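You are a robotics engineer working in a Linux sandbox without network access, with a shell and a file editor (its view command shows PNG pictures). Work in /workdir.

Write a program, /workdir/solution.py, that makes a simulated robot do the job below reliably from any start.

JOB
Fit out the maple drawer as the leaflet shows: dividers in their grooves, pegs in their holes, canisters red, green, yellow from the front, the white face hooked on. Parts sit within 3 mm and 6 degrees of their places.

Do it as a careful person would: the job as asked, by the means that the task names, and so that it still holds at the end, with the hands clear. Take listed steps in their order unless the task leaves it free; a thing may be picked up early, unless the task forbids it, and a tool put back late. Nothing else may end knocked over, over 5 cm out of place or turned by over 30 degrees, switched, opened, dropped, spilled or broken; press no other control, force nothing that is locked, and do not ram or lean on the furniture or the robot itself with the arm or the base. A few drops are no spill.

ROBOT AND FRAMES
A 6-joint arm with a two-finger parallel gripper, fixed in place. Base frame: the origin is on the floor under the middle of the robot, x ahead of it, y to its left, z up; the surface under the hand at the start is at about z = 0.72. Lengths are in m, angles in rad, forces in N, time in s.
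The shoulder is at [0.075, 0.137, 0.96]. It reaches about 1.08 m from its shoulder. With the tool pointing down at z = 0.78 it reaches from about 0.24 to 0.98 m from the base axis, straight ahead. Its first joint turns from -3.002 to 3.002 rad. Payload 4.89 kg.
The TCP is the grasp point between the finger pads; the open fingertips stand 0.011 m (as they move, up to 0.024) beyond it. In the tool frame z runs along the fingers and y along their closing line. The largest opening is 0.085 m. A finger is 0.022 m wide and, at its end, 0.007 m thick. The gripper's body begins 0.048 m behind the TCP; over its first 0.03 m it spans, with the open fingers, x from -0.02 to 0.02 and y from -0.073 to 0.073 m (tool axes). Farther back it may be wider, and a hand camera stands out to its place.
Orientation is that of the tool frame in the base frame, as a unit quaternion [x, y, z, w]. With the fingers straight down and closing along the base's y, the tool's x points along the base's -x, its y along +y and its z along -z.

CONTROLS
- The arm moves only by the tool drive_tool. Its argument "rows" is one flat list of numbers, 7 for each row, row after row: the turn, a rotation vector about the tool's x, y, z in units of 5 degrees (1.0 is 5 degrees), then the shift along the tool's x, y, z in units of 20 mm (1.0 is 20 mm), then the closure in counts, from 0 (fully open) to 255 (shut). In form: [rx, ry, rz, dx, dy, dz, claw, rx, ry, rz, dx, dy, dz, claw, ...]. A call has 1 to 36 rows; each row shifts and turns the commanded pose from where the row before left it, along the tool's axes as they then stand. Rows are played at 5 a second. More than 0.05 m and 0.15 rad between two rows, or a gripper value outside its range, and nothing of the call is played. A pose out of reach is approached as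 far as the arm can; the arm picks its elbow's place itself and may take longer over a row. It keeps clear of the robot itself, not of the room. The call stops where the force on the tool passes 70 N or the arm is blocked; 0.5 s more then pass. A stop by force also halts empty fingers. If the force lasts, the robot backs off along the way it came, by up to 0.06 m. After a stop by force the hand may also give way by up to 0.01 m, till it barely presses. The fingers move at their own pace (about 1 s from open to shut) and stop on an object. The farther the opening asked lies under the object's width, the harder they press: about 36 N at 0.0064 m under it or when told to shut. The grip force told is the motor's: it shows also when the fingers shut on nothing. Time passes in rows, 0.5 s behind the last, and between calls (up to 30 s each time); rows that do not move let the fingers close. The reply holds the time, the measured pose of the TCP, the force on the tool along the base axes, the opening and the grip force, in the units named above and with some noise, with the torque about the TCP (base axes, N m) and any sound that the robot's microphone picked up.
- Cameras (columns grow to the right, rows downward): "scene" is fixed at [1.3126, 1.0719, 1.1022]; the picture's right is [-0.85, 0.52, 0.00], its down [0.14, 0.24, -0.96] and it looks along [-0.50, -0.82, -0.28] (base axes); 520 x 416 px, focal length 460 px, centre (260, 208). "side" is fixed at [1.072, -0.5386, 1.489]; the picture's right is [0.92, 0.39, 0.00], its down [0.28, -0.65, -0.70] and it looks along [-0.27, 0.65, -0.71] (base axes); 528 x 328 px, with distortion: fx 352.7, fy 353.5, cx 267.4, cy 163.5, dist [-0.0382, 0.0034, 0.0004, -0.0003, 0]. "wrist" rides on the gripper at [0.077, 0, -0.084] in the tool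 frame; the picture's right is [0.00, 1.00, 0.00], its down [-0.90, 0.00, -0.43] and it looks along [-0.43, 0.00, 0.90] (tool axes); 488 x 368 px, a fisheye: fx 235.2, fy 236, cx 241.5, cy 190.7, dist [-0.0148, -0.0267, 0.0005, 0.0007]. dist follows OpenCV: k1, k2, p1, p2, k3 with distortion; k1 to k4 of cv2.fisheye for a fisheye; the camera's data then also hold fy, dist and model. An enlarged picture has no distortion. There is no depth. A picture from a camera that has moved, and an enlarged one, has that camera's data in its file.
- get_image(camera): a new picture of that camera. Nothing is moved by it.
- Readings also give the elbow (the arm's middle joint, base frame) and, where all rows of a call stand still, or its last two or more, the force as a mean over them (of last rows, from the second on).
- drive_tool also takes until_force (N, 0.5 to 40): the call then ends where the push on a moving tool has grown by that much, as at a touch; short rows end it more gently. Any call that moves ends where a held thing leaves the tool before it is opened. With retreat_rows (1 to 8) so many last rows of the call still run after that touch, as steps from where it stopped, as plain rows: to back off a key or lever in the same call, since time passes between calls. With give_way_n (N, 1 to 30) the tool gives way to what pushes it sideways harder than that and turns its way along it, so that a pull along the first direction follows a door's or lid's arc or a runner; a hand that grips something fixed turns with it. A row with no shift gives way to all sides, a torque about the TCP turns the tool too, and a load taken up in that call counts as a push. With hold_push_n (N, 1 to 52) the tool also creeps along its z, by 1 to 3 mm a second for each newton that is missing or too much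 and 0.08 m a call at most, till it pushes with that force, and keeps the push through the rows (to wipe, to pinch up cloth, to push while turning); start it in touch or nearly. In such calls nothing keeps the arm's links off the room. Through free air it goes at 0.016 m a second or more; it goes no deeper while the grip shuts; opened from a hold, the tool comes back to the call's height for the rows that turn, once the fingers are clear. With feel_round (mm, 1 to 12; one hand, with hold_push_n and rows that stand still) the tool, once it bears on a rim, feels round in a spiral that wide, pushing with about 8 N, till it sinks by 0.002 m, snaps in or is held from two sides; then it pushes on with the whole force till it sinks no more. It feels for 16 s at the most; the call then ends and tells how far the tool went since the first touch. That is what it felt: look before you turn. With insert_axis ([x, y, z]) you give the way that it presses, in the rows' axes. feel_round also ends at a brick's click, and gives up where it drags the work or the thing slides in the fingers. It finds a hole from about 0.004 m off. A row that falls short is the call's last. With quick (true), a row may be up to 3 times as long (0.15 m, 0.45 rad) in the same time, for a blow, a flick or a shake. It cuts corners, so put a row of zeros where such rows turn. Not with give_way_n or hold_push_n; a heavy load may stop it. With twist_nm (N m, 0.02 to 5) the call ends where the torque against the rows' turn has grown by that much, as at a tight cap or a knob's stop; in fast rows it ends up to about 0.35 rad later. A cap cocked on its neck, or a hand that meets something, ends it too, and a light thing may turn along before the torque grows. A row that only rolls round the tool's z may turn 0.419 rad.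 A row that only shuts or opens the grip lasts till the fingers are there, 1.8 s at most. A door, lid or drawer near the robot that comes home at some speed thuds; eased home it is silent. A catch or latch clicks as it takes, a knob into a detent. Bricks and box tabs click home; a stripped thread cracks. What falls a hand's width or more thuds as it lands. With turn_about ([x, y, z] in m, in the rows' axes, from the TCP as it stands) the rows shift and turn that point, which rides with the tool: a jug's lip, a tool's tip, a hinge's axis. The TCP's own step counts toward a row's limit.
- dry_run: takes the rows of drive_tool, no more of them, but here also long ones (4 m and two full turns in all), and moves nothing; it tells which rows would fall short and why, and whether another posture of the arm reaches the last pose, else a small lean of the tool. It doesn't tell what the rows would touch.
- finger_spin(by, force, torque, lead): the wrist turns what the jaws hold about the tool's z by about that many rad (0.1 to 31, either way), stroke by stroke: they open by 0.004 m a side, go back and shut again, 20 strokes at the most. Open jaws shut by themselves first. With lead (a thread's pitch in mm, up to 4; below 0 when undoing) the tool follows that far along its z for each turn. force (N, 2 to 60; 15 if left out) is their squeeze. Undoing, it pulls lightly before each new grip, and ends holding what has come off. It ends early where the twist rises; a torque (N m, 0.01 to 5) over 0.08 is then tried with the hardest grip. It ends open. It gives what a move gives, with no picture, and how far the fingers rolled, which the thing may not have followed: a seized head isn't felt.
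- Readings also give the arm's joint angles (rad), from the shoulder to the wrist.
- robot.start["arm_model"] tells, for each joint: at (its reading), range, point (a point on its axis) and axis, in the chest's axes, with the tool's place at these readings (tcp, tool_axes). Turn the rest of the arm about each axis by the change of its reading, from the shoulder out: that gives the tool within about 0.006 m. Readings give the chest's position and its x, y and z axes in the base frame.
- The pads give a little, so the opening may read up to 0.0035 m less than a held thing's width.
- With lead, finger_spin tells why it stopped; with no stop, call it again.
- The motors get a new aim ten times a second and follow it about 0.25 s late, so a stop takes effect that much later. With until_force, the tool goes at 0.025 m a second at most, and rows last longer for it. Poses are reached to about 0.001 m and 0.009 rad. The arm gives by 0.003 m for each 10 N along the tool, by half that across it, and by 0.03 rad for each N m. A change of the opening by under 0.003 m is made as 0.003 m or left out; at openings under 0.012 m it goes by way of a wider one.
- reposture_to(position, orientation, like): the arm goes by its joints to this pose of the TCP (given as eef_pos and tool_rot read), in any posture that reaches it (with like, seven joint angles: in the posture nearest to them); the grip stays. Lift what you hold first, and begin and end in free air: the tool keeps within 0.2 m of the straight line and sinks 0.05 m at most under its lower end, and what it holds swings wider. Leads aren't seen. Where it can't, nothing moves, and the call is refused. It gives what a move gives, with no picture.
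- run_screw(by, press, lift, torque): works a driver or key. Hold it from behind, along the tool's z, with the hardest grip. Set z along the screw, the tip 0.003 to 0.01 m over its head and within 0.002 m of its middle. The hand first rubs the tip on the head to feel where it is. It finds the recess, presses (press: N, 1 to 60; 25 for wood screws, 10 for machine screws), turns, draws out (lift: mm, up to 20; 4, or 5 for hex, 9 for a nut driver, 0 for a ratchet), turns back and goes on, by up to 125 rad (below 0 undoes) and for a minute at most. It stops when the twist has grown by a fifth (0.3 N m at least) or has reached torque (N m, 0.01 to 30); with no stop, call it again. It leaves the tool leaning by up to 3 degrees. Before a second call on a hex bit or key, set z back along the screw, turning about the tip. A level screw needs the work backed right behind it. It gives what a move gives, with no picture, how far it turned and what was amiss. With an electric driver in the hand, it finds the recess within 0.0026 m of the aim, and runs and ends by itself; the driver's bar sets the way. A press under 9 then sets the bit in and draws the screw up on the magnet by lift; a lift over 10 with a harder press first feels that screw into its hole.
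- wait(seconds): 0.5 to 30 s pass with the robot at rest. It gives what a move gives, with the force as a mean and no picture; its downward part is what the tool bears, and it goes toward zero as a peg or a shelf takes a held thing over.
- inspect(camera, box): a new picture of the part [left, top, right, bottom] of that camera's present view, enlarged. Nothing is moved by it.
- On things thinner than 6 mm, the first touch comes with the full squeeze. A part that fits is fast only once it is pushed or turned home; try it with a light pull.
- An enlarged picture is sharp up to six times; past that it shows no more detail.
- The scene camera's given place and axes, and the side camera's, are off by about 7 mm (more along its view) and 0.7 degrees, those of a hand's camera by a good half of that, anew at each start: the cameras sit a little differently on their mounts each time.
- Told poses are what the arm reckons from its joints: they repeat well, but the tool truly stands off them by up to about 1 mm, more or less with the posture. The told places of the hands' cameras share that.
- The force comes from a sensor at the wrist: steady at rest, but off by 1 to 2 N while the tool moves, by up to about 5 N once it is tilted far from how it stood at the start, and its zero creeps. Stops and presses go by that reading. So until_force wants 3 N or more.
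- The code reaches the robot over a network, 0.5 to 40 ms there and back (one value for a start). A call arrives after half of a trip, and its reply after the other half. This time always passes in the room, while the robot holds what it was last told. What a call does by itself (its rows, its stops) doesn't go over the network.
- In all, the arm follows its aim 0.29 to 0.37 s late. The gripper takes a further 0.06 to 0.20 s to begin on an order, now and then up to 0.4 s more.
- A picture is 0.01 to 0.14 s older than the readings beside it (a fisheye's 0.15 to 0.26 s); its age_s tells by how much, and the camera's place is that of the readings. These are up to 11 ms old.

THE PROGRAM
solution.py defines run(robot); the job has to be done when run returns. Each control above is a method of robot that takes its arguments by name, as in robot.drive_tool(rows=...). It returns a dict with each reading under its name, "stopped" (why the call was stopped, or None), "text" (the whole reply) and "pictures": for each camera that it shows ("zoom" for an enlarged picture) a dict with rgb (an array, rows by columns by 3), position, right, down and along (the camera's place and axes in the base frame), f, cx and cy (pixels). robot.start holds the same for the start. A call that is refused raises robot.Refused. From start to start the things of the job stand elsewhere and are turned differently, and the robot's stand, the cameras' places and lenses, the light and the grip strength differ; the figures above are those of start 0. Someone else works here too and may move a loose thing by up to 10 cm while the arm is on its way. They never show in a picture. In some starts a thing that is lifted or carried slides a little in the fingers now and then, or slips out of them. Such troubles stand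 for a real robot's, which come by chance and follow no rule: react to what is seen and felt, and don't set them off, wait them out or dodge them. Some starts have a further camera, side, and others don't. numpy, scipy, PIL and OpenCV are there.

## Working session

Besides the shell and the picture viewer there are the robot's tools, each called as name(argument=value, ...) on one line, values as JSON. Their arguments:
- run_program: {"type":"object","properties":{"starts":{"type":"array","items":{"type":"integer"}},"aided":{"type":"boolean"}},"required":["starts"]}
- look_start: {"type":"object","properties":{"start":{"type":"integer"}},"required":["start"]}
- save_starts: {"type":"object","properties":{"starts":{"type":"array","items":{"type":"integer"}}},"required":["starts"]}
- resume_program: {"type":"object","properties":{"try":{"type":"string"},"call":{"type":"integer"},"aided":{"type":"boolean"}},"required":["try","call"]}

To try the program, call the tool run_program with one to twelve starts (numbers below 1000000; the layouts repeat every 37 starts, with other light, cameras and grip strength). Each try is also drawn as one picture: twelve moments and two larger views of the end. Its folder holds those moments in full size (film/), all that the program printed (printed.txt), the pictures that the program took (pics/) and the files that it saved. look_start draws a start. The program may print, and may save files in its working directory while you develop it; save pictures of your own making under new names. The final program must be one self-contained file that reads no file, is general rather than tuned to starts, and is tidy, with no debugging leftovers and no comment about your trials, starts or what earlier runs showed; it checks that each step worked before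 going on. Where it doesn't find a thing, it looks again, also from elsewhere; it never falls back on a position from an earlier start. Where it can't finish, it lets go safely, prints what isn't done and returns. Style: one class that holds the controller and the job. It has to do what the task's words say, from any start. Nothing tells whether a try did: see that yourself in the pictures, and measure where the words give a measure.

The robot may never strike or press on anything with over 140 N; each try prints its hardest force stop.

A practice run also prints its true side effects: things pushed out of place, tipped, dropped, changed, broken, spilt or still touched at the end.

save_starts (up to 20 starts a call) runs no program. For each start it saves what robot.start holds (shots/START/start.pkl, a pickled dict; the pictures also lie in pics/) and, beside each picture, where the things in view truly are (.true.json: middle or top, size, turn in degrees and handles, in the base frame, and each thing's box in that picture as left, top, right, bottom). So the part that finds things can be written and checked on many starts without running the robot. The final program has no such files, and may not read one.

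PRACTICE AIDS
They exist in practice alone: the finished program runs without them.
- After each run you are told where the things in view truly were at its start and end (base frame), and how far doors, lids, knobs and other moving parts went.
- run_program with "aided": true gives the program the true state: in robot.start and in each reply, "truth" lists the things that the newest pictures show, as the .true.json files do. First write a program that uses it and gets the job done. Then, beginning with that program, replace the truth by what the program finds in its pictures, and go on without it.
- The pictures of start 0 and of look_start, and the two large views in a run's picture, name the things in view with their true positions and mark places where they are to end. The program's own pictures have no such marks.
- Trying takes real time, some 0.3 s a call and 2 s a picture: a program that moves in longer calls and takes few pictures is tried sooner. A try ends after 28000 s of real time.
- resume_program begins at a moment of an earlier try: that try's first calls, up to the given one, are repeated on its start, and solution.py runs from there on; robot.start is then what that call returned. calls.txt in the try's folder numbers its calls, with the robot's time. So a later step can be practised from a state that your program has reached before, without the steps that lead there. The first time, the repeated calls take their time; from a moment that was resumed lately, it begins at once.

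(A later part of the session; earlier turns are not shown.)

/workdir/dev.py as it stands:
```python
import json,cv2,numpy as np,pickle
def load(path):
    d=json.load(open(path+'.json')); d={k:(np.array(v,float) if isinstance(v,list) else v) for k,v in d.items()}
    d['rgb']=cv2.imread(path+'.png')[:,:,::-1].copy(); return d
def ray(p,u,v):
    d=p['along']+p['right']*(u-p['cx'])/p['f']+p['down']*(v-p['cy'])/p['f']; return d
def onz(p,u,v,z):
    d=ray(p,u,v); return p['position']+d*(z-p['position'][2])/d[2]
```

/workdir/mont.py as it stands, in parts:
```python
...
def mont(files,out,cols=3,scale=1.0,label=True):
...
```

View /workdir/view/a.png

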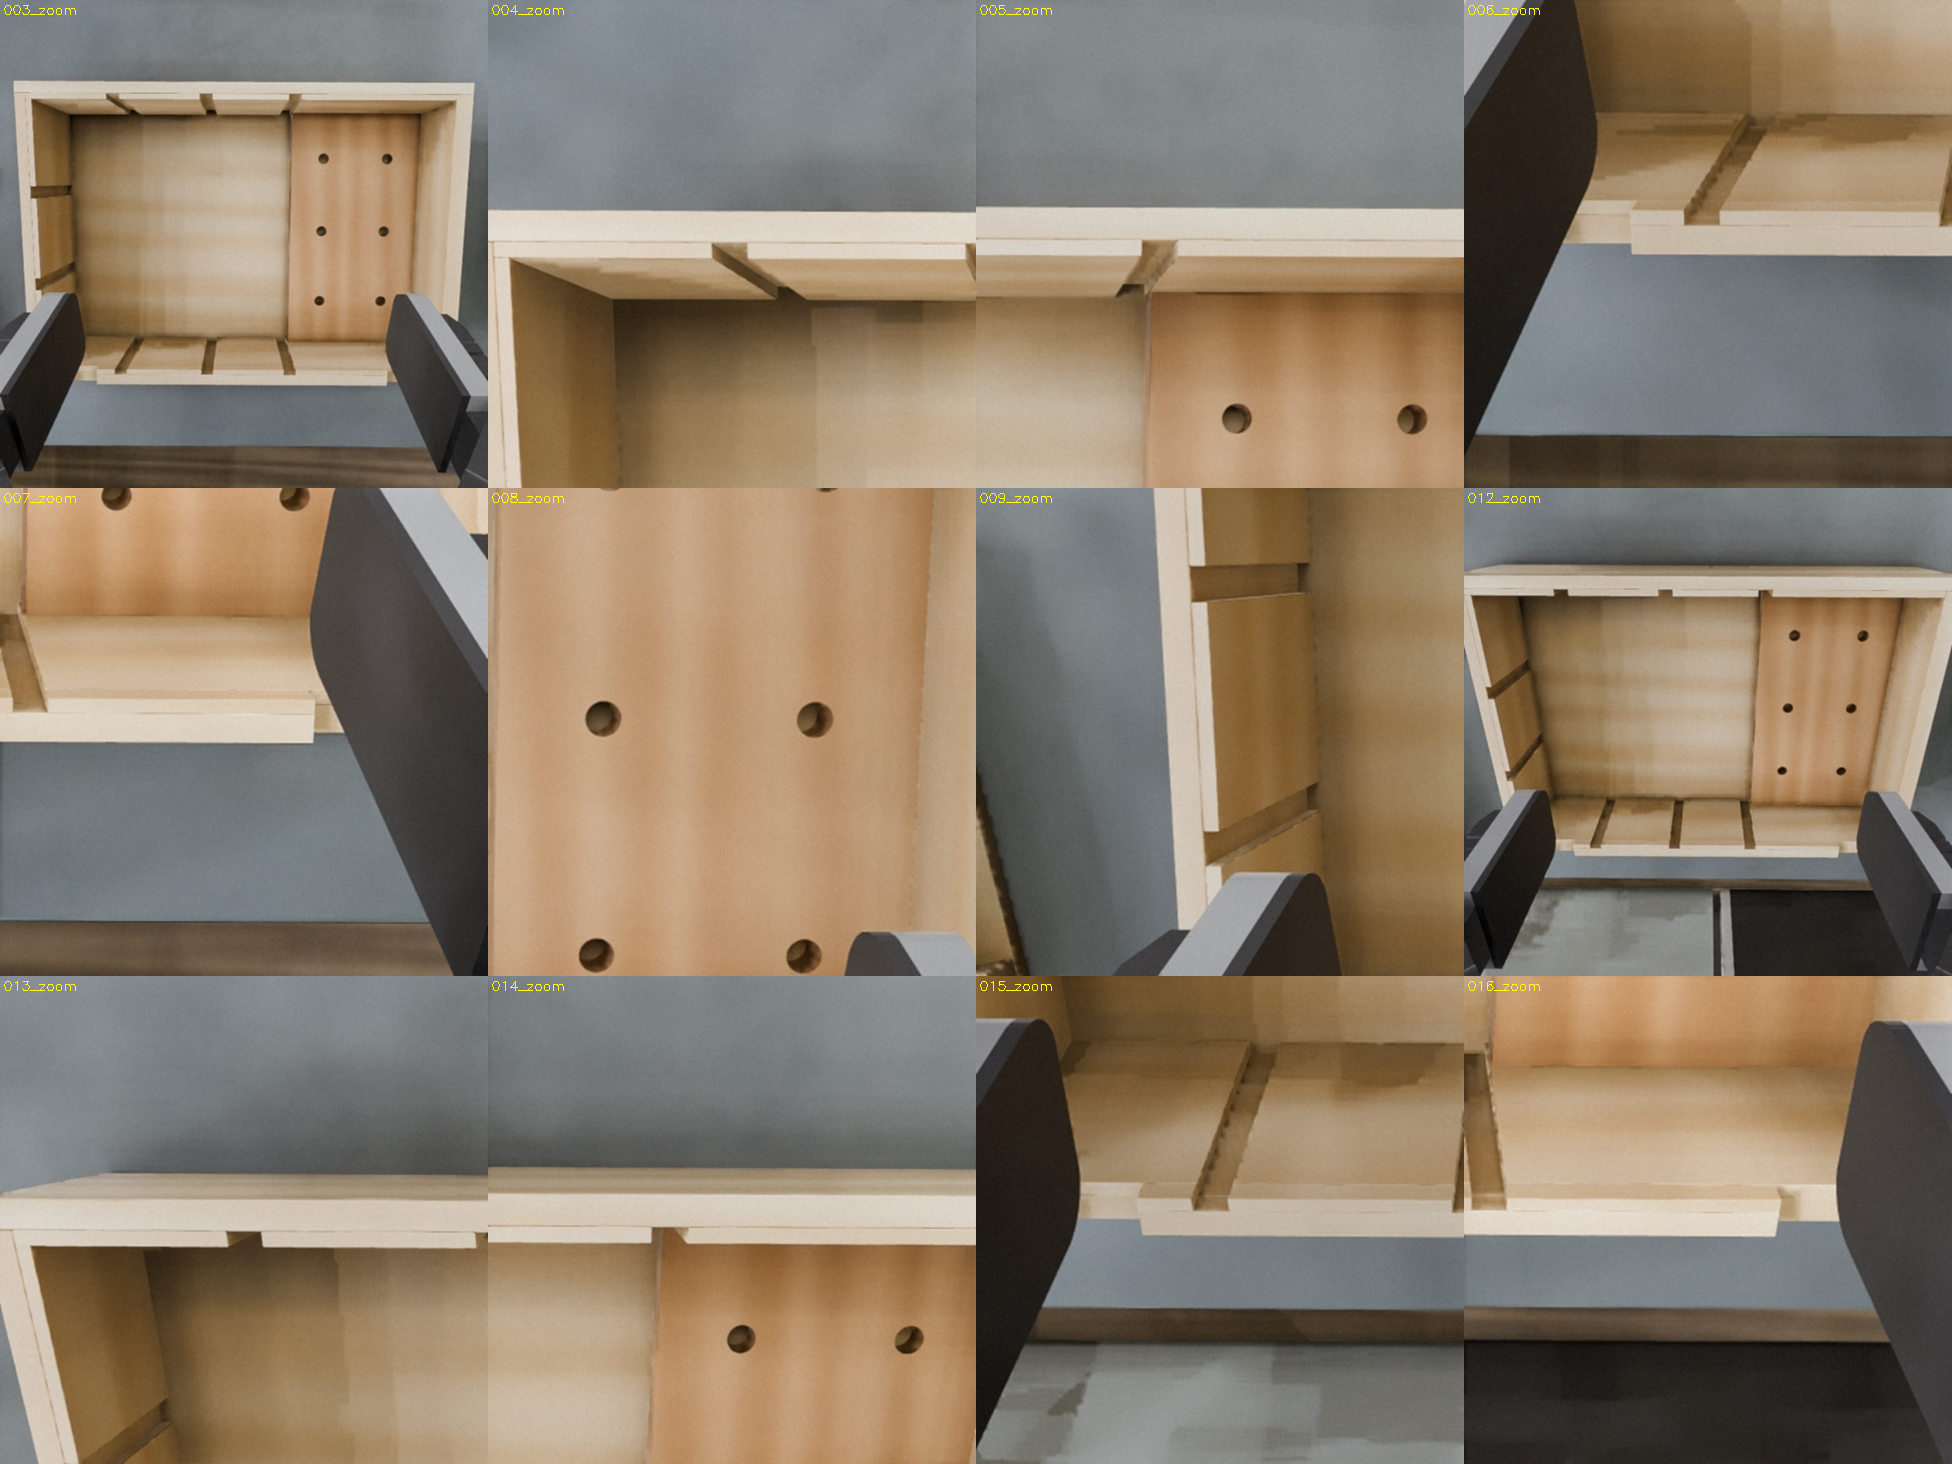

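View /workdir/view/b.png

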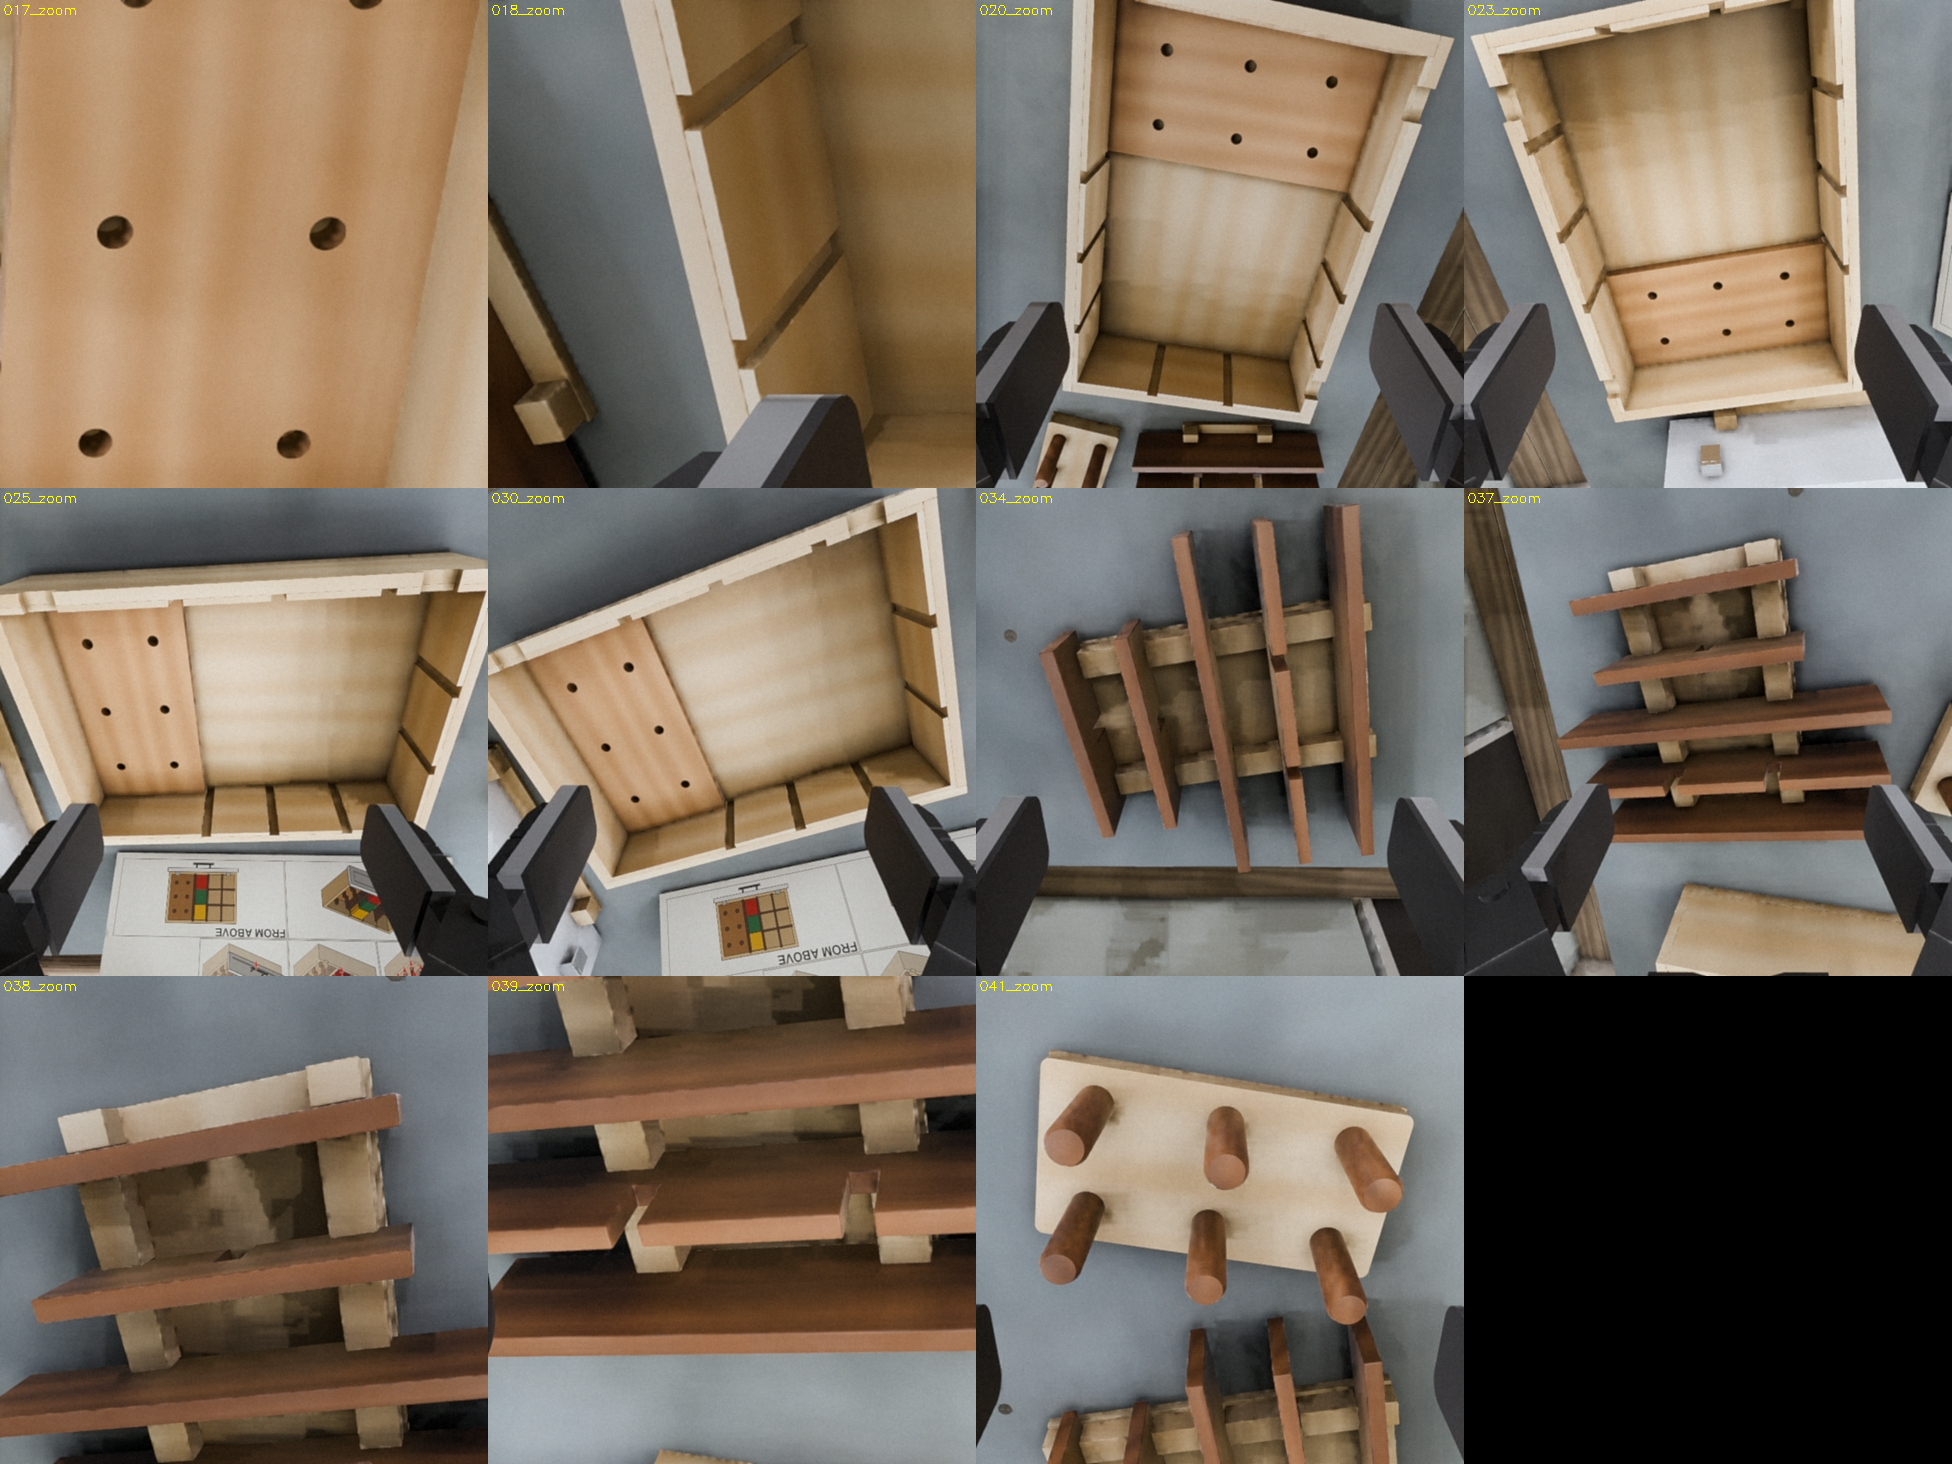

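View /workdir/view/c.png

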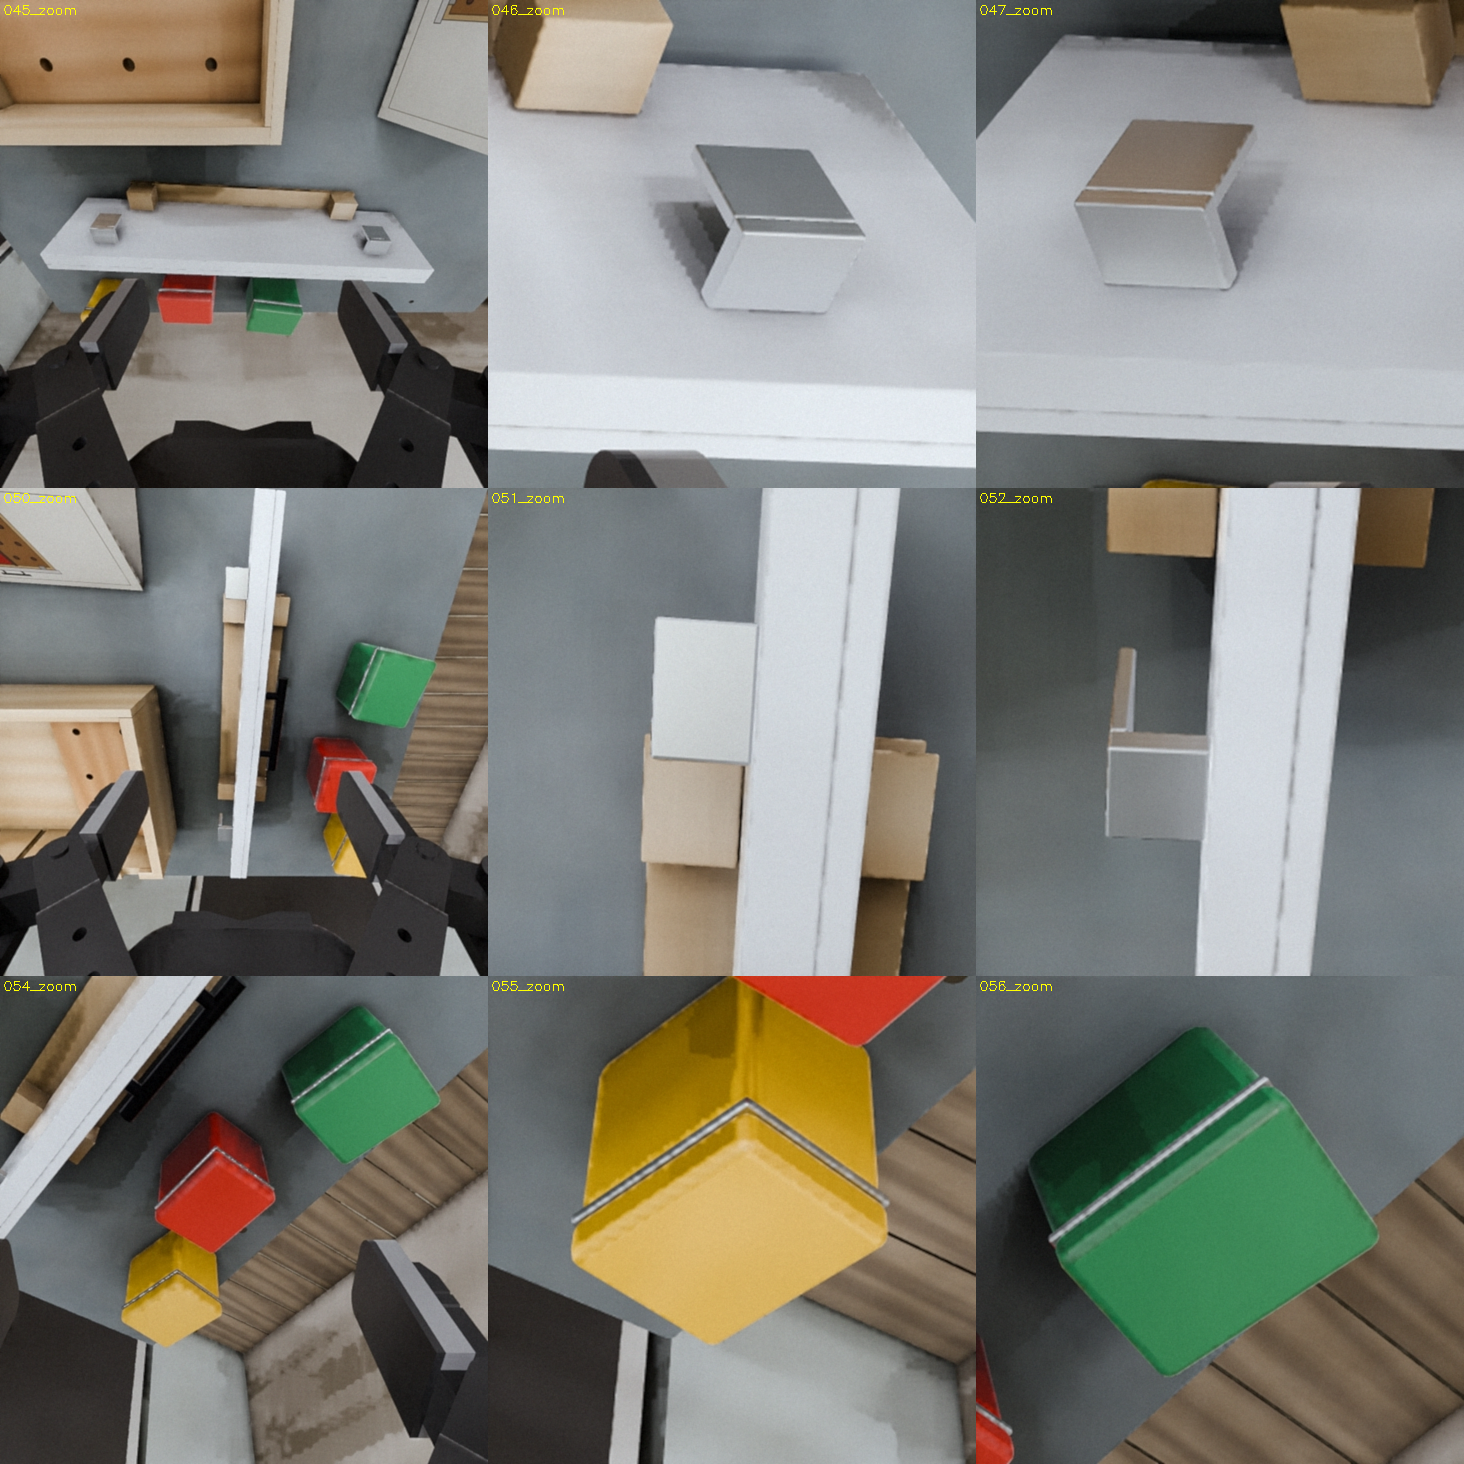

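```bash
cd /workdir; python3 - <<'E'
from dev import *
p=load('runs/006_start0/pics/003_zoom')
for n,(u,v,z) in dict(obl=(14,81,.798),obr=(474,83,.798),ibl=(32,99,.798),ibr=(455,100,.798),g1a=(106,99,.798),g1b=(119,99,.798),g2a=(200,99,.798),g2b=(213,99,.798),g3a=(289,99,.798),g3b=(302,99,.798),n1=(97,383,.798),n2=(387,385,.798),fi=(160,368,.798),s1a=(37,186,.798),s1b=(37,198,.798),s2a=(41,280,.798),h1=(323,158,.736),h2=(387,159,.736),h3=(321,231,.736),h4=(384,231,.736),h5=(319,300,.736),h6=(380,301,.736),floor=(73,115,.728),board=(291,114,.736)).items(): print(n,((onz(p,u,v,z)-[.815,.23,.72])*1000).round(1))
E
cat > efit.py <<'E'
import numpy as np, cv2
from scipy.spatial.transform import Rotation as Rot
def se3(v):
    T=np.eye(4); T[:3,:3]=Rot.from_rotvec(v[3:]).as_matrix(); T[:3,3]=v[:3]; return T
def camT(p):
    T=np.eye(4); T[:3,:3]=Rot.from_matrix(np.column_stack([p['right'],p['down'],p['along']])).as_matrix(); T[:3,3]=p['position']; return T
def app(T,X): return X@T[:3,:3].T+T[:3,3]
def proj(p,Xc): return Xc[...,:2]/Xc[...,2:]*p['f']+[p['cx']-.5,p['cy']-.5]
def loop(P,closed=True):
    P=np.array(P,float); return [(P[i],P[(i+1)%len(P)]) for i in range(len(P)-(not closed))]
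def circle(c,r,n=12):
    a=np.arange(n)*2*np.pi/n; c=np.array(c); u=np.c_[np.cos(a),np.sin(a),0*a]; t=np.c_[-np.sin(a),np.cos(a),0*a]*r*.2
    return [(c+r*u[i]-t[i],c+r*u[i]+t[i]) for i in range(n)]
def hidden(o,X,boxes):
    if not len(boxes): return np.zeros(len(X),bool)
    B=np.array(boxes); d=(X-o)[:,None]; d=np.where(abs(d)<1e-9,1e-9,d)
    a=(B[None,:,0]+2e-4-o)/d; b=(B[None,:,1]-2e-4-o)/d
    lo=np.minimum(a,b).max(2); hi=np.maximum(a,b).min(2)
    return ((lo<hi)&(lo<1)&(hi>0)).any(1)
def search(img,uv,n,R):
    s=np.arange(-2*R-2,2*R+3)*.5; t=np.c_[-n[:,1],n[:,0]]
    prof=0
    for k in (-1,0,1):
        P=((uv+k*t)[:,None]+s[None,:,None]*n[:,None]).astype(np.float32)
        prof=prof+cv2.remap(img,P[...,0],P[...,1],cv2.INTER_CUBIC,borderMode=cv2.BORDER_REPLICATE)/3
    g=np.linalg.norm(prof[:,2:]-prof[:,:-2],axis=2); s=s[1:-1]
    i=1+np.argmax(g[:,1:-1],1); j=np.arange(len(uv))
    a,b,c=g[j,i-1],g[j,i],g[j,i+1]; ok=(b>=a)&(b>=c)
    return s[i]+.25*np.clip((a-c)/np.minimum(a-2*b+c,-1e-6),-1,1),b*ok
FINGERS=[((-.013,.038,-.06),(.013,.075,.014)),((-.013,-.075,-.06),(.013,-.038,.014)),((-.04,-.075,-.2),(.04,.075,-.045))]
def bundle(model,par,free,pics,Tobj,he,mount,freehe=True,viewsig=0,out=None,Rs=(10,6,4,3,2,2,2),freepose=range(6),fingers=FINGERS):
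    par=dict(par); nv=len(pics); groups=sorted(set(p['group'] for p in pics)); gi=[groups.index(p['group']) for p in pics]
    x=np.r_[[par[k] for k in free],np.zeros(6),he,np.zeros(6*len(groups))]; nf=len(free)
    def unpack(x): return {**par,**dict(zip(free,x[:nf]))},Tobj@se3(x[nf:nf+6]),x[nf+6:nf+12],x[nf+12:].reshape(-1,6)
    imgs=[cv2.GaussianBlur(p['rgb'].astype(np.float32),(0,0),.6) for p in pics]; C=[camT(p) for p in pics]
    sig=np.r_[np.full(nf,.01),[.05 if i in freepose else 1e-7 for i in range(6)],[.004]*3+[.007]*3 if freehe else [1e-7]*6,np.tile([viewsig+1e-7]*3+[viewsig*2+1e-7]*3,len(groups))]; x0=x.copy()
    for R in Rs:
        P,T,h,V=unpack(x); E,B=model(P); E=np.array(E); obs=[]
        for k,p in enumerate(pics):
            M=np.linalg.inv(C[k]@se3(h)@se3(V[gi[k]]))@T; Ec=app(M,E); L=np.linalg.norm(np.diff(proj(p,Ec),axis=1)[:,0],axis=1)
            n=np.clip(L//5,1,150).astype(int); e=np.repeat(np.arange(len(E)),n); t=np.concatenate([(np.arange(m)+.5)/m for m in n])
            X=E[e,0]+t[:,None]*(E[e,1]-E[e,0]); Xc=app(M,X); uv=proj(p,Xc); d=proj(p,app(M,X+1e-3*(E[e,1]-E[e,0])))-uv; d/=np.linalg.norm(d,axis=1)[:,None]; nn=np.c_[-d[:,1],d[:,0]]
            ok=(uv>R+2).all(1)&(uv<485-R).all(1)&(Xc[:,2]>0)&~hidden(np.linalg.inv(M)[:3,3],X,B)&~hidden(mount[:3,3],app(mount,Xc),fingers)
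            e,t,uv,nn=e[ok],t[ok],uv[ok],nn[ok]
            if not len(e): obs.append((e,t,uv,nn,t)); continue
            off,g=search(imgs[k],uv,nn,R); obs.append((e,t,uv+off[:,None]*nn,nn,np.clip((g-4)/20,0,1)))
        def res(x):
            P,T,h,V=unpack(x); E=np.array(model(P)[0]); r=[]
            for k,(e,t,uv,nn,w) in enumerate(obs):
                M=np.linalg.inv(C[k]@se3(h)@se3(V[gi[k]]))@T
                r.append(((proj(pics[k],app(M,E[e,0]+t[:,None]*(E[e,1]-E[e,0])))-uv)*nn).sum(1))
            return np.concatenate(r)
        r=res(x); J=np.array([(res(x+1e-6*np.eye(len(x))[i])-r)/1e-6 for i in range(len(x))]).T; w0=np.concatenate([o[4] for o in obs]); dx=np.zeros(len(x))
        for it in range(8):
            w=w0/(1+((r+J@dx)/(R/5))**2)**(1 if it<4 else 2); H=J.T@(J*w[:,None])+np.diag(1/sig**2); dx=-np.linalg.solve(H,J.T@(w*r)+(x-x0)/sig**2)
        x=x+dx; rr=r+J@dx
    P,T,h,V=unpack(x); sd=np.sqrt(np.diag(np.linalg.inv(H)))
    print('rms',np.sqrt((w*rr**2).sum()/w.sum()).round(3),'inl',(abs(rr)<.7)[w0>.3].mean().round(2),'n',len(rr))
    print({k:(round(float(P[k])*1000,2),round(float(s)*1000,2)) for k,s in zip(free,sd)})
    print('pose',T[:3,3].round(4),np.degrees(Rot.from_matrix(T[:3,:3]).as_rotvec()).round(2),'he',(h*1000).round(2),'sd',(sd[nf+6:nf+12]*1000).round(2))
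    if viewsig: print((V*1000).round(2))
    if out:
        from mont import mont
        ims=[];E=np.array(model(P)[0])
        for k,(e,t,uv,nn,w) in enumerate(obs):
            im=cv2.resize(pics[k]['rgb'][:,:,::-1].copy(),None,fx=1.5,fy=1.5,interpolation=cv2.INTER_CUBIC); M=np.linalg.inv(C[k]@se3(h)@se3(V[gi[k]]))@T
            q=proj(pics[k],app(M,E[e,0]+t[:,None]*(E[e,1]-E[e,0]))); r=((q-uv)*nn).sum(1)
            for a,b,c in zip(q,r,w): cv2.circle(im,tuple(int(round(z*8)) for z in (a+.5)*1.5-.5),9,(255,0,0) if c<.2 else (0,200,0) if abs(b)<.7 else (0,0,255),-1,cv2.LINE_AA,3)
            ims.append(im)
        mont([ims[i] for i in out[1]],out[0],2)
    return P,T,h
E
cat > fit_drawer.py <<'E'
from dev import *; from efit import *
log=pickle.load(open('runs/006_start0/log.pkl','rb'))
mount=np.eye(4); T=np.eye(4); T[:3,:3]=log[0]['R']; T[:3,3]=log[0]['p']; mount=np.linalg.inv(T)@camT(log[0]['pic'])
for l in log: l['pic']['group']=tuple(l['p'])
def drawer(P):
    g=lambda *a:[P[k] for k in a]
    X,Y,xi,yl,yr,gw,gd,nw,nd=g('X','Y','xi','yl','yr','gw','gd','nw','nd'); H=.078; F=P['F']; E=[]
    gs=g('g1','g2','g3'); ss=g('s1','s2'); ny=P['ny']
    E+=loop([(X,-ny-nw/2,H),(X,-Y,H),(-X,-Y,H),(-X,Y,H),(X,Y,H),(X,ny+nw/2,H),(xi,ny+nw/2,H),(xi,yr,H),(-xi,yr,H)]+[q for y in gs[::-1] for q in [(-xi,y+gw/2,H),(-xi-gd,y+gw/2,H),(-xi-gd,y-gw/2,H),(-xi,y-gw/2,H)]]+[(-xi,yl,H)]+[q for x in ss for q in [(x-gw/2,yl,H),(x-gw/2,yl-gd,H),(x+gw/2,yl-gd,H),(x+gw/2,yl,H)]]+[(xi,yl,H),(xi,-ny-nw/2,H)])
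    E+=loop([(X,ny-nw/2,H),(X,-ny+nw/2,H),(xi,-ny+nw/2,H)]+[q for y in gs for q in [(xi,y-gw/2,H),(xi+gd,y-gw/2,H),(xi+gd,y+gw/2,H),(xi,y+gw/2,H)]]+[(xi,ny-nw/2,H)])
    for s in(-1,1): E+=loop([(X,s*ny-nw/2,H),(X,s*ny-nw/2,H-nd),(X,s*ny+nw/2,H-nd),(X,s*ny+nw/2,H)],False)
    for x in(-P['hx'],0,P['hx']):
        for y in g('h1','h2'): E+=circle((x+P['hx0'],y,P['B']),P['hr'])
    E+=[((-xi,P['by'],P['B']),(xi,P['by'],P['B']))]+loop([(xi,gs[2]-.01,F),(xi,yl,F),(-xi,yl,F),(-xi,gs[2]-.01,F)],False)
    for s in(-1,1):
        for y in gs:
            for d in(-1,1): E+=[((s*xi,y+d*gw/2,H),(s*xi,y+d*gw/2,F))]
    for x in ss:
        for d in(-1,1): E+=[((x+d*gw/2,yl,H),(x+d*gw/2,yl,F))]
    B=[((-X,-Y,0),(-xi-gd,Y,H)),((xi+gd,-Y,0),(X,Y,H-nd)),((xi+gd,-ny+nw/2,0),(X,ny-nw/2,H)),((-X,-Y,0),(X,yl-gd,H)),((-X,yr,0),(X,Y,H)),((-X,P['by'],0),(X,Y,P['B']))]
    ys=[yl]+[y+d*gw/2 for y in gs for d in(-1,1)]+[yr]
    for a,b in zip(ys[::2],ys[1::2]): B+=[((-X,a,0),(-xi,b,H)),((xi,max(a,-ny+nw/2),0),(X,min(b,ny-nw/2),H))]
    xs=[-X]+[x+d*gw/2 for x in ss for d in(-1,1)]+[X]
    for a,b in zip(xs[::2],xs[1::2]): B+=[((a,-Y,0),(b,yl,H))]
    return E,B
if __name__=='__main__':
    par={k:v/1000 for k,v in dict(X=112,Y=157,xi=100,yl=-145,yr=145,gw=9,gd=4,nw=24,nd=8,F=8,B=16,g1=-89,g2=-25,g3=36,s1=-34,s2=34,ny=122,hx=62,hx0=0,h1=67,h2=120,hr=4.3,by=41).items()}
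    pics=[l['pic'] for l in log[:18]]; T=se3(np.array([.815,.23,.72,0,0,0]))
    P,T,h=bundle(drawer,par,list(par),[pics[i] for i in(0,7,14,15,16,17)],T,np.zeros(6),mount,Rs=(12,8,5,3,2))
    P,T,h=bundle(drawer,P,list(par),pics,T,h,mount,Rs=(8,5,3,2,2),out=('view/a.png',[0,15,1,6]))
    P,T,h=bundle(drawer,P,list(par),pics,T,h,mount,Rs=(3,2,2),viewsig=.0005)
E
python3 fit_drawer.py
```

```text
obl [-116.7 -160.5   78. ]
obr [-115.  162.   78.]
ibl [-104.4 -148.6   78. ]
ibr [-103.4  149.4   78. ]
g1a [-104.3  -96.5   78. ]
g1b [-104.3  -87.3   78. ]
g2a [-104.3  -30.2   78. ]
g2b [-104.3  -21.1   78. ]
g3a [-104.2   32.5   78. ]
g3b [-104.2   41.6   78. ]
n1 [ 105.8 -111.    78. ]
n2 [107.6 110.1  78. ]
fi [ 93.9 -62.7  78. ]
s1a [ -43.5 -148.5   78. ]
s1b [ -34.8 -148.9   78. ]
s2a [  25.7 -149.3   78. ]
h1 [-66.7  69.7  16. ]
h2 [-65.8 124.6  16. ]
h3 [-3.6 69.4 16. ]
h4 [ -3.6 124.5  16. ]
h5 [58.3 69.  16. ]
h6 [ 59.2 123.5  16. ]
floor [-104.  -146.1    8. ]
board [-103.5   41.7   16. ]
rms 0.148 inl 0.91 n 3731
{'X': (114.67, 0.33), 'Y': (159.74, 0.45), 'xi': (102.33, 0.29), 'yl': (-159.74, 0.45), 'yr': (147.32, 0.44), 'gw': (0.0, 0.11), 'gd': (4.19, 0.16), 'nw': (34.88, 0.35), 'nd': (6.21, 0.45), 'F': (6.27, 0.37), 'B': (18.36, 0.27), 'g1': (-96.22, 0.29), 'g2': (-28.77, 0.14), 'g3': (26.62, 0.13), 's1': (-39.45, 0.28), 's2': (30.16, 0.26), 'ny': (124.9, 0.4), 'hx': (62.49, 0.24), 'hx0': (-0.19, 0.14), 'h1': (60.25, 0.22), 'h2': (115.61, 0.36), 'hr': (-0.0, 0.07), 'by': (36.75, 0.14)}
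pose [0.8172 0.2361 0.7209] [ 0.03 -0.12 -0.04] he [-0.26  3.96 -8.11 -6.34  0.38 -4.17] sd [0.39 0.23 0.84 0.59 1.13 1.77]
rms 0.18 inl 0.89 n 5921
{'X': (113.88, 0.28), 'Y': (158.79, 0.38), 'xi': (101.68, 0.25), 'yl': (-158.79, 0.38), 'yr': (146.27, 0.38), 'gw': (0.0, 0.06), 'gd': (4.18, 0.09), 'nw': (35.47, 0.41), 'nd': (6.02, 0.42), 'F': (6.98, 0.2), 'B': (18.65, 0.23), 'g1': (-95.61, 0.24), 'g2': (-28.66, 0.14), 'g3': (26.22, 0.09), 's1': (-38.99, 0.16), 's2': (30.15, 0.13), 'ny': (123.77, 0.37), 'hx': (62.2, 0.18), 'hx0': (-0.05, 0.09), 'h1': (59.52, 0.16), 'h2': (114.68, 0.29), 'hr': (-0.0, 0.04), 'by': (36.52, 0.11)}
pose [0.8173 0.2359 0.7204] [-0.07 -0.18 -0.84] he [ 2.21  3.42 -5.76 -7.53 -6.98  7.79] sd [0.25 0.17 0.74 0.47 0.72 1.03]
rms 0.15 inl 0.92 n 5928
{'X': (113.91, 1.1), 'Y': (158.72, 1.53), 'xi': (101.71, 0.98), 'yl': (-158.72, 1.53), 'yr': (146.47, 1.42), 'gw': (0.0, 0.05), 'gd': (4.19, 0.11), 'nw': (34.6, 0.45), 'nd': (6.11, 0.42), 'F': (7.05, 0.69), 'B': (18.84, 0.61), 'g1': (-95.57, 0.92), 'g2': (-28.54, 0.29), 'g3': (26.29, 0.26), 's1': (-39.08, 0.4), 's2': (30.03, 0.31), 'ny': (124.09, 1.21), 'hx': (62.34, 0.61), 'hx0': (0.01, 0.09), 'h1': (59.56, 0.58), 'h2': (114.69, 1.11), 'hr': (0.0, 0.04), 'by': (36.56, 0.36)}
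pose [0.8171 0.236  0.7206] [ 0.02 -0.08 -0.31] he [ 0.31  3.86 -5.96 -6.41 -1.39 -0.09] sd [0.57 0.76 2.87 0.64 1.68 3.47]
[[ 0.18 -0.08  0.09 -0.13 -0.32  0.11]
 [ 0.14 -0.02  0.14  0.05  0.22 -0.04]
 [-0.    0.04  0.19 -0.16 -0.5   0.65]
 [-0.24  0.07 -0.3   0.08  0.3  -0.07]
 [-0.02 -0.04  0.06 -0.15  0.27 -0.11]
 [-0.09  0.03 -0.19  0.33  0.14 -0.69]]
```

View /workdir/view/a.png

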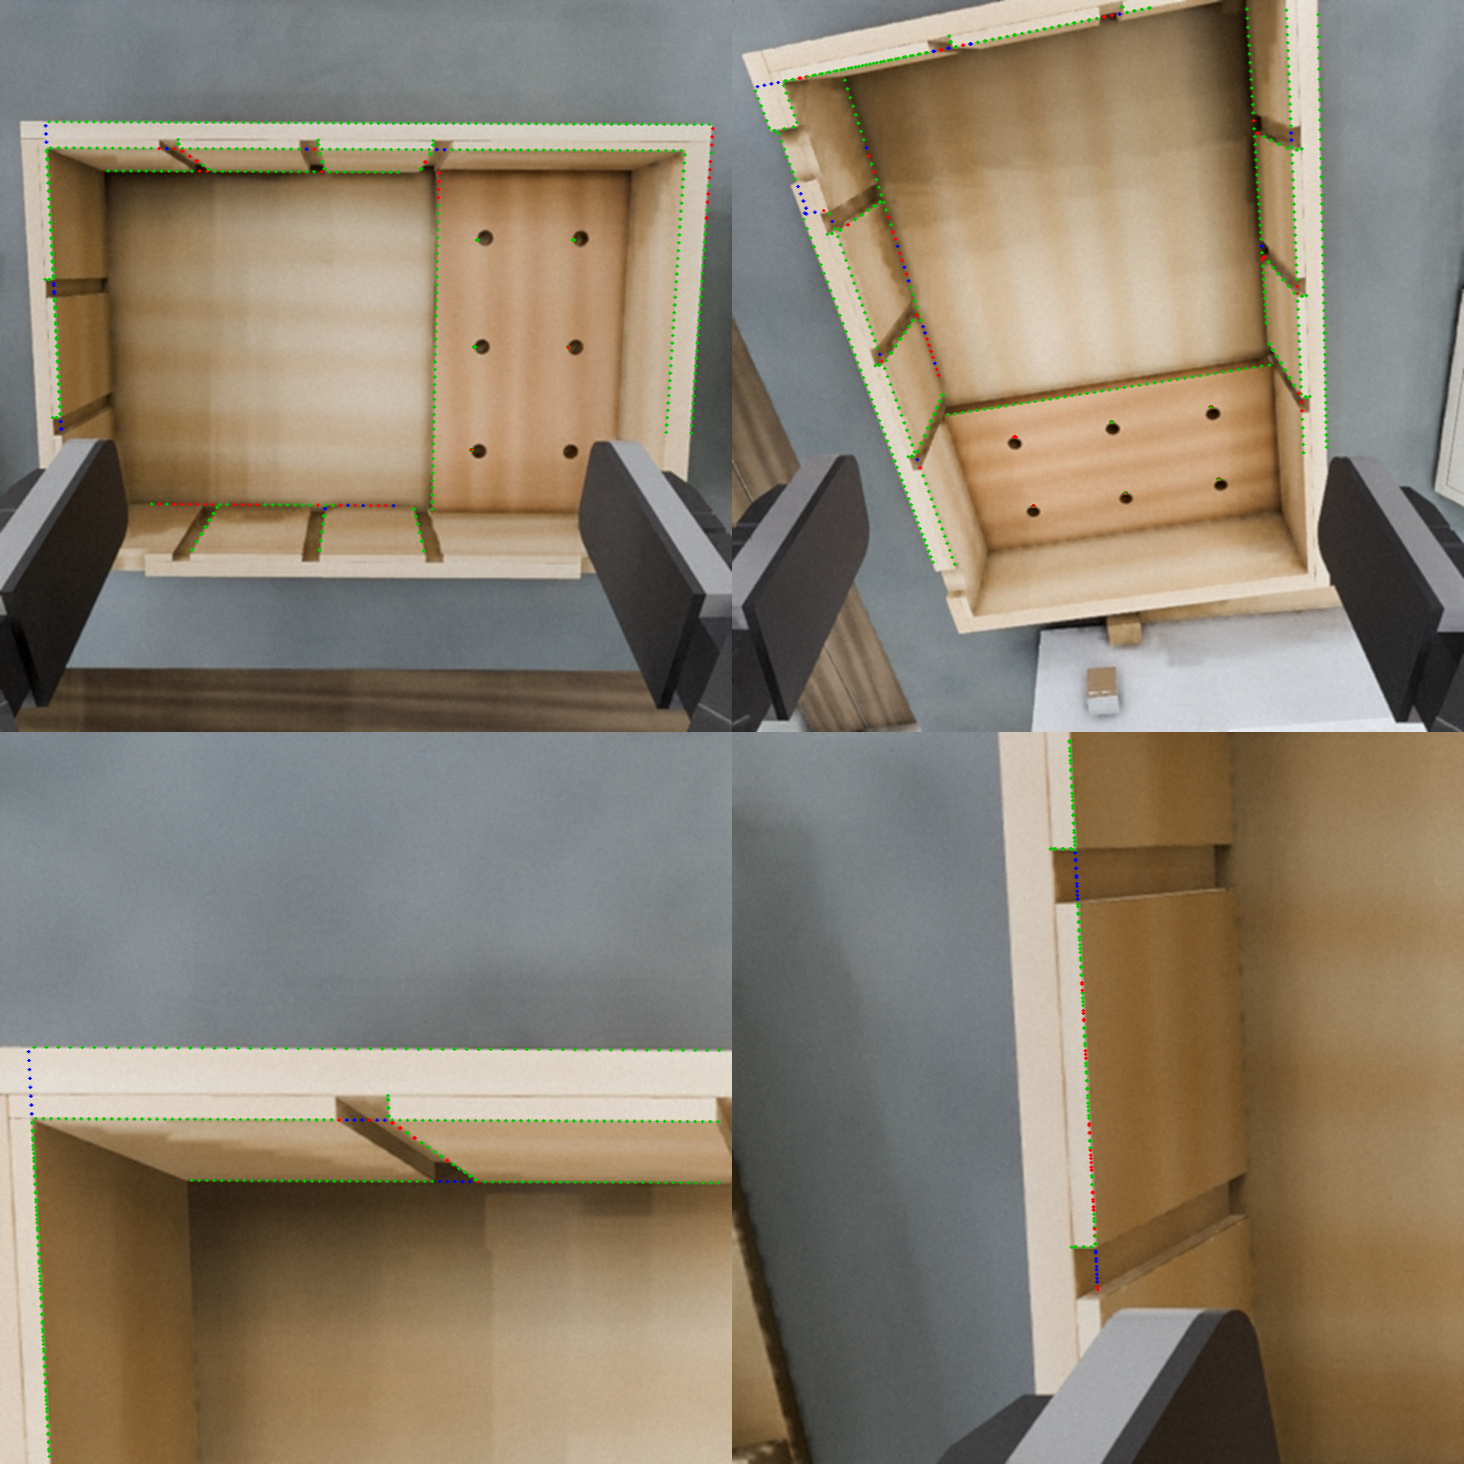

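```bash
cd /workdir; python3 - <<'E'
import re
s=open('efit.py').read()
s=s.replace("def search(img,uv,n,R):","def search(img,uv,n,R,pol):")
s=s.replace("g=np.linalg.norm(prof[:,2:]-prof[:,:-2],axis=2); s=s[1:-1]","dd=prof[:,2:]-prof[:,:-2]; g=np.linalg.norm(dd,axis=2); s=s[1:-1]; g=g*np.where(dd.sum(2)*pol[:,None]>0,.1,1)")
s=s.replace("E,B=model(P); E=np.array(E); obs=[]","E,B,pol=model(P); E=np.array(E); pol=np.array(pol); obs=[]")
s=s.replace("off,g=search(imgs[k],uv,nn,R)","off,g=search(imgs[k],uv,nn,R,pol[e])")
open('efit.py','w').write(s)
s=open('fit_drawer.py').read()
s=s.replace("    for s in(-1,1): E+=loop([(X,s*ny","    pol=[-1]*len(E)\n    for s in(-1,1): E+=loop([(X,s*ny")
s=s.replace("    for x in(-P['hx'],0","    pol+=[0]*6+[-1]*72\n    for x in(-P['hx'],0")
s=s.replace("return E,B","return E,B,pol+[0]*(len(E)-len(pol))")
s=s.replace("X=112,Y=157,xi=100,yl=-145,yr=145,gw=9,gd=4,nw=24,nd=8,F=8,B=16,g1=-89,g2=-25,g3=36,s1=-34,s2=34,ny=122,hx=62,hx0=0,h1=67,h2=120,hr=4.3,by=41","X=114,Y=159,xi=102,yl=-147,yr=147,gw=9,gd=4,nw=24,nd=6,F=7,B=18,g1=-91,g2=-26,g3=36,s1=-34.5,s2=34.5,ny=122,hx=62,hx0=0,h1=68,h2=123,hr=4.3,by=41")
s=s.replace("T,np.zeros(6),mount,Rs=(12,8,5,3,2))","T,np.array([.3,3.9,-6,-6.4,-1.4,0])/1000,mount,Rs=(8,8,5,3,2))").replace("P,T,h=bundle(drawer,par,list(par),","P,T,h=bundle(drawer,par,[],")
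open('fit_drawer.py','w').write(s)
E
python3 fit_drawer.py
```

```text
rms 0.214 inl 0.74 n 4130
{}
pose [0.8173 0.2317 0.7211] [ 0.06 -0.18 -0.3 ] he [ 0.87  4.08 -6.85 -6.03 -2.88 -0.56] sd [0.65 0.26 0.21 0.68 1.9  3.19]
rms 0.177 inl 0.88 n 6841
{'X': (114.46, 0.34), 'Y': (161.36, 0.47), 'xi': (102.2, 0.31), 'yl': (-153.06, 0.48), 'yr': (148.98, 0.46), 'gw': (9.18, 0.07), 'gd': (4.06, 0.05), 'nw': (22.33, 0.4), 'nd': (6.06, 0.47), 'F': (6.59, 0.24), 'B': (18.64, 0.24), 'g1': (-98.91, 0.3), 'g2': (-31.38, 0.13), 'g3': (32.86, 0.12), 's1': (-34.89, 0.14), 's2': (38.4, 0.18), 'ny': (120.4, 0.42), 'hx': (63.37, 0.2), 'hx0': (-0.03, 0.07), 'h1': (66.28, 0.22), 'h2': (121.53, 0.37), 'hr': (4.41, 0.04), 'by': (38.61, 0.13)}
pose [0.8172 0.2341 0.7206] [-0.06 -0.15 -0.31] he [ 0.86  3.66 -7.52 -7.07 -2.94 -0.66] sd [0.29 0.18 0.92 0.49 0.85 1.46]
rms 0.16 inl 0.91 n 6841
{'X': (114.28, 1.1), 'Y': (161.18, 1.56), 'xi': (102.04, 0.99), 'yl': (-152.64, 1.48), 'yr': (148.89, 1.44), 'gw': (9.33, 0.11), 'gd': (4.05, 0.07), 'nw': (22.25, 0.39), 'nd': (6.11, 0.45), 'F': (6.82, 0.7), 'B': (18.69, 0.61), 'g1': (-98.65, 0.95), 'g2': (-31.23, 0.32), 'g3': (32.97, 0.33), 's1': (-34.75, 0.35), 's2': (38.5, 0.4), 'ny': (120.21, 1.18), 'hx': (63.23, 0.62), 'hx0': (0.15, 0.07), 'h1': (66.23, 0.65), 'h2': (121.37, 1.18), 'hr': (4.41, 0.06), 'by': (38.61, 0.38)}
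pose [0.8171 0.2341 0.7209] [ 0.01 -0.08 -0.17] he [ 0.13  3.99 -7.28 -6.41 -0.78 -2.38] sd [0.56 0.77 2.88 0.67 1.65 3.43]
[[ 0.14 -0.07  0.11 -0.22 -0.13  0.2 ]
 [ 0.09 -0.07  0.09 -0.17  0.22  0.01]
 [ 0.03  0.01  0.16 -0.18 -0.41  0.66]
 [-0.17  0.1  -0.32  0.31 -0.03 -0.2 ]
 [-0.01 -0.03  0.05 -0.03  0.19 -0.03]
 [-0.1   0.07 -0.09  0.29  0.21 -0.67]]
```

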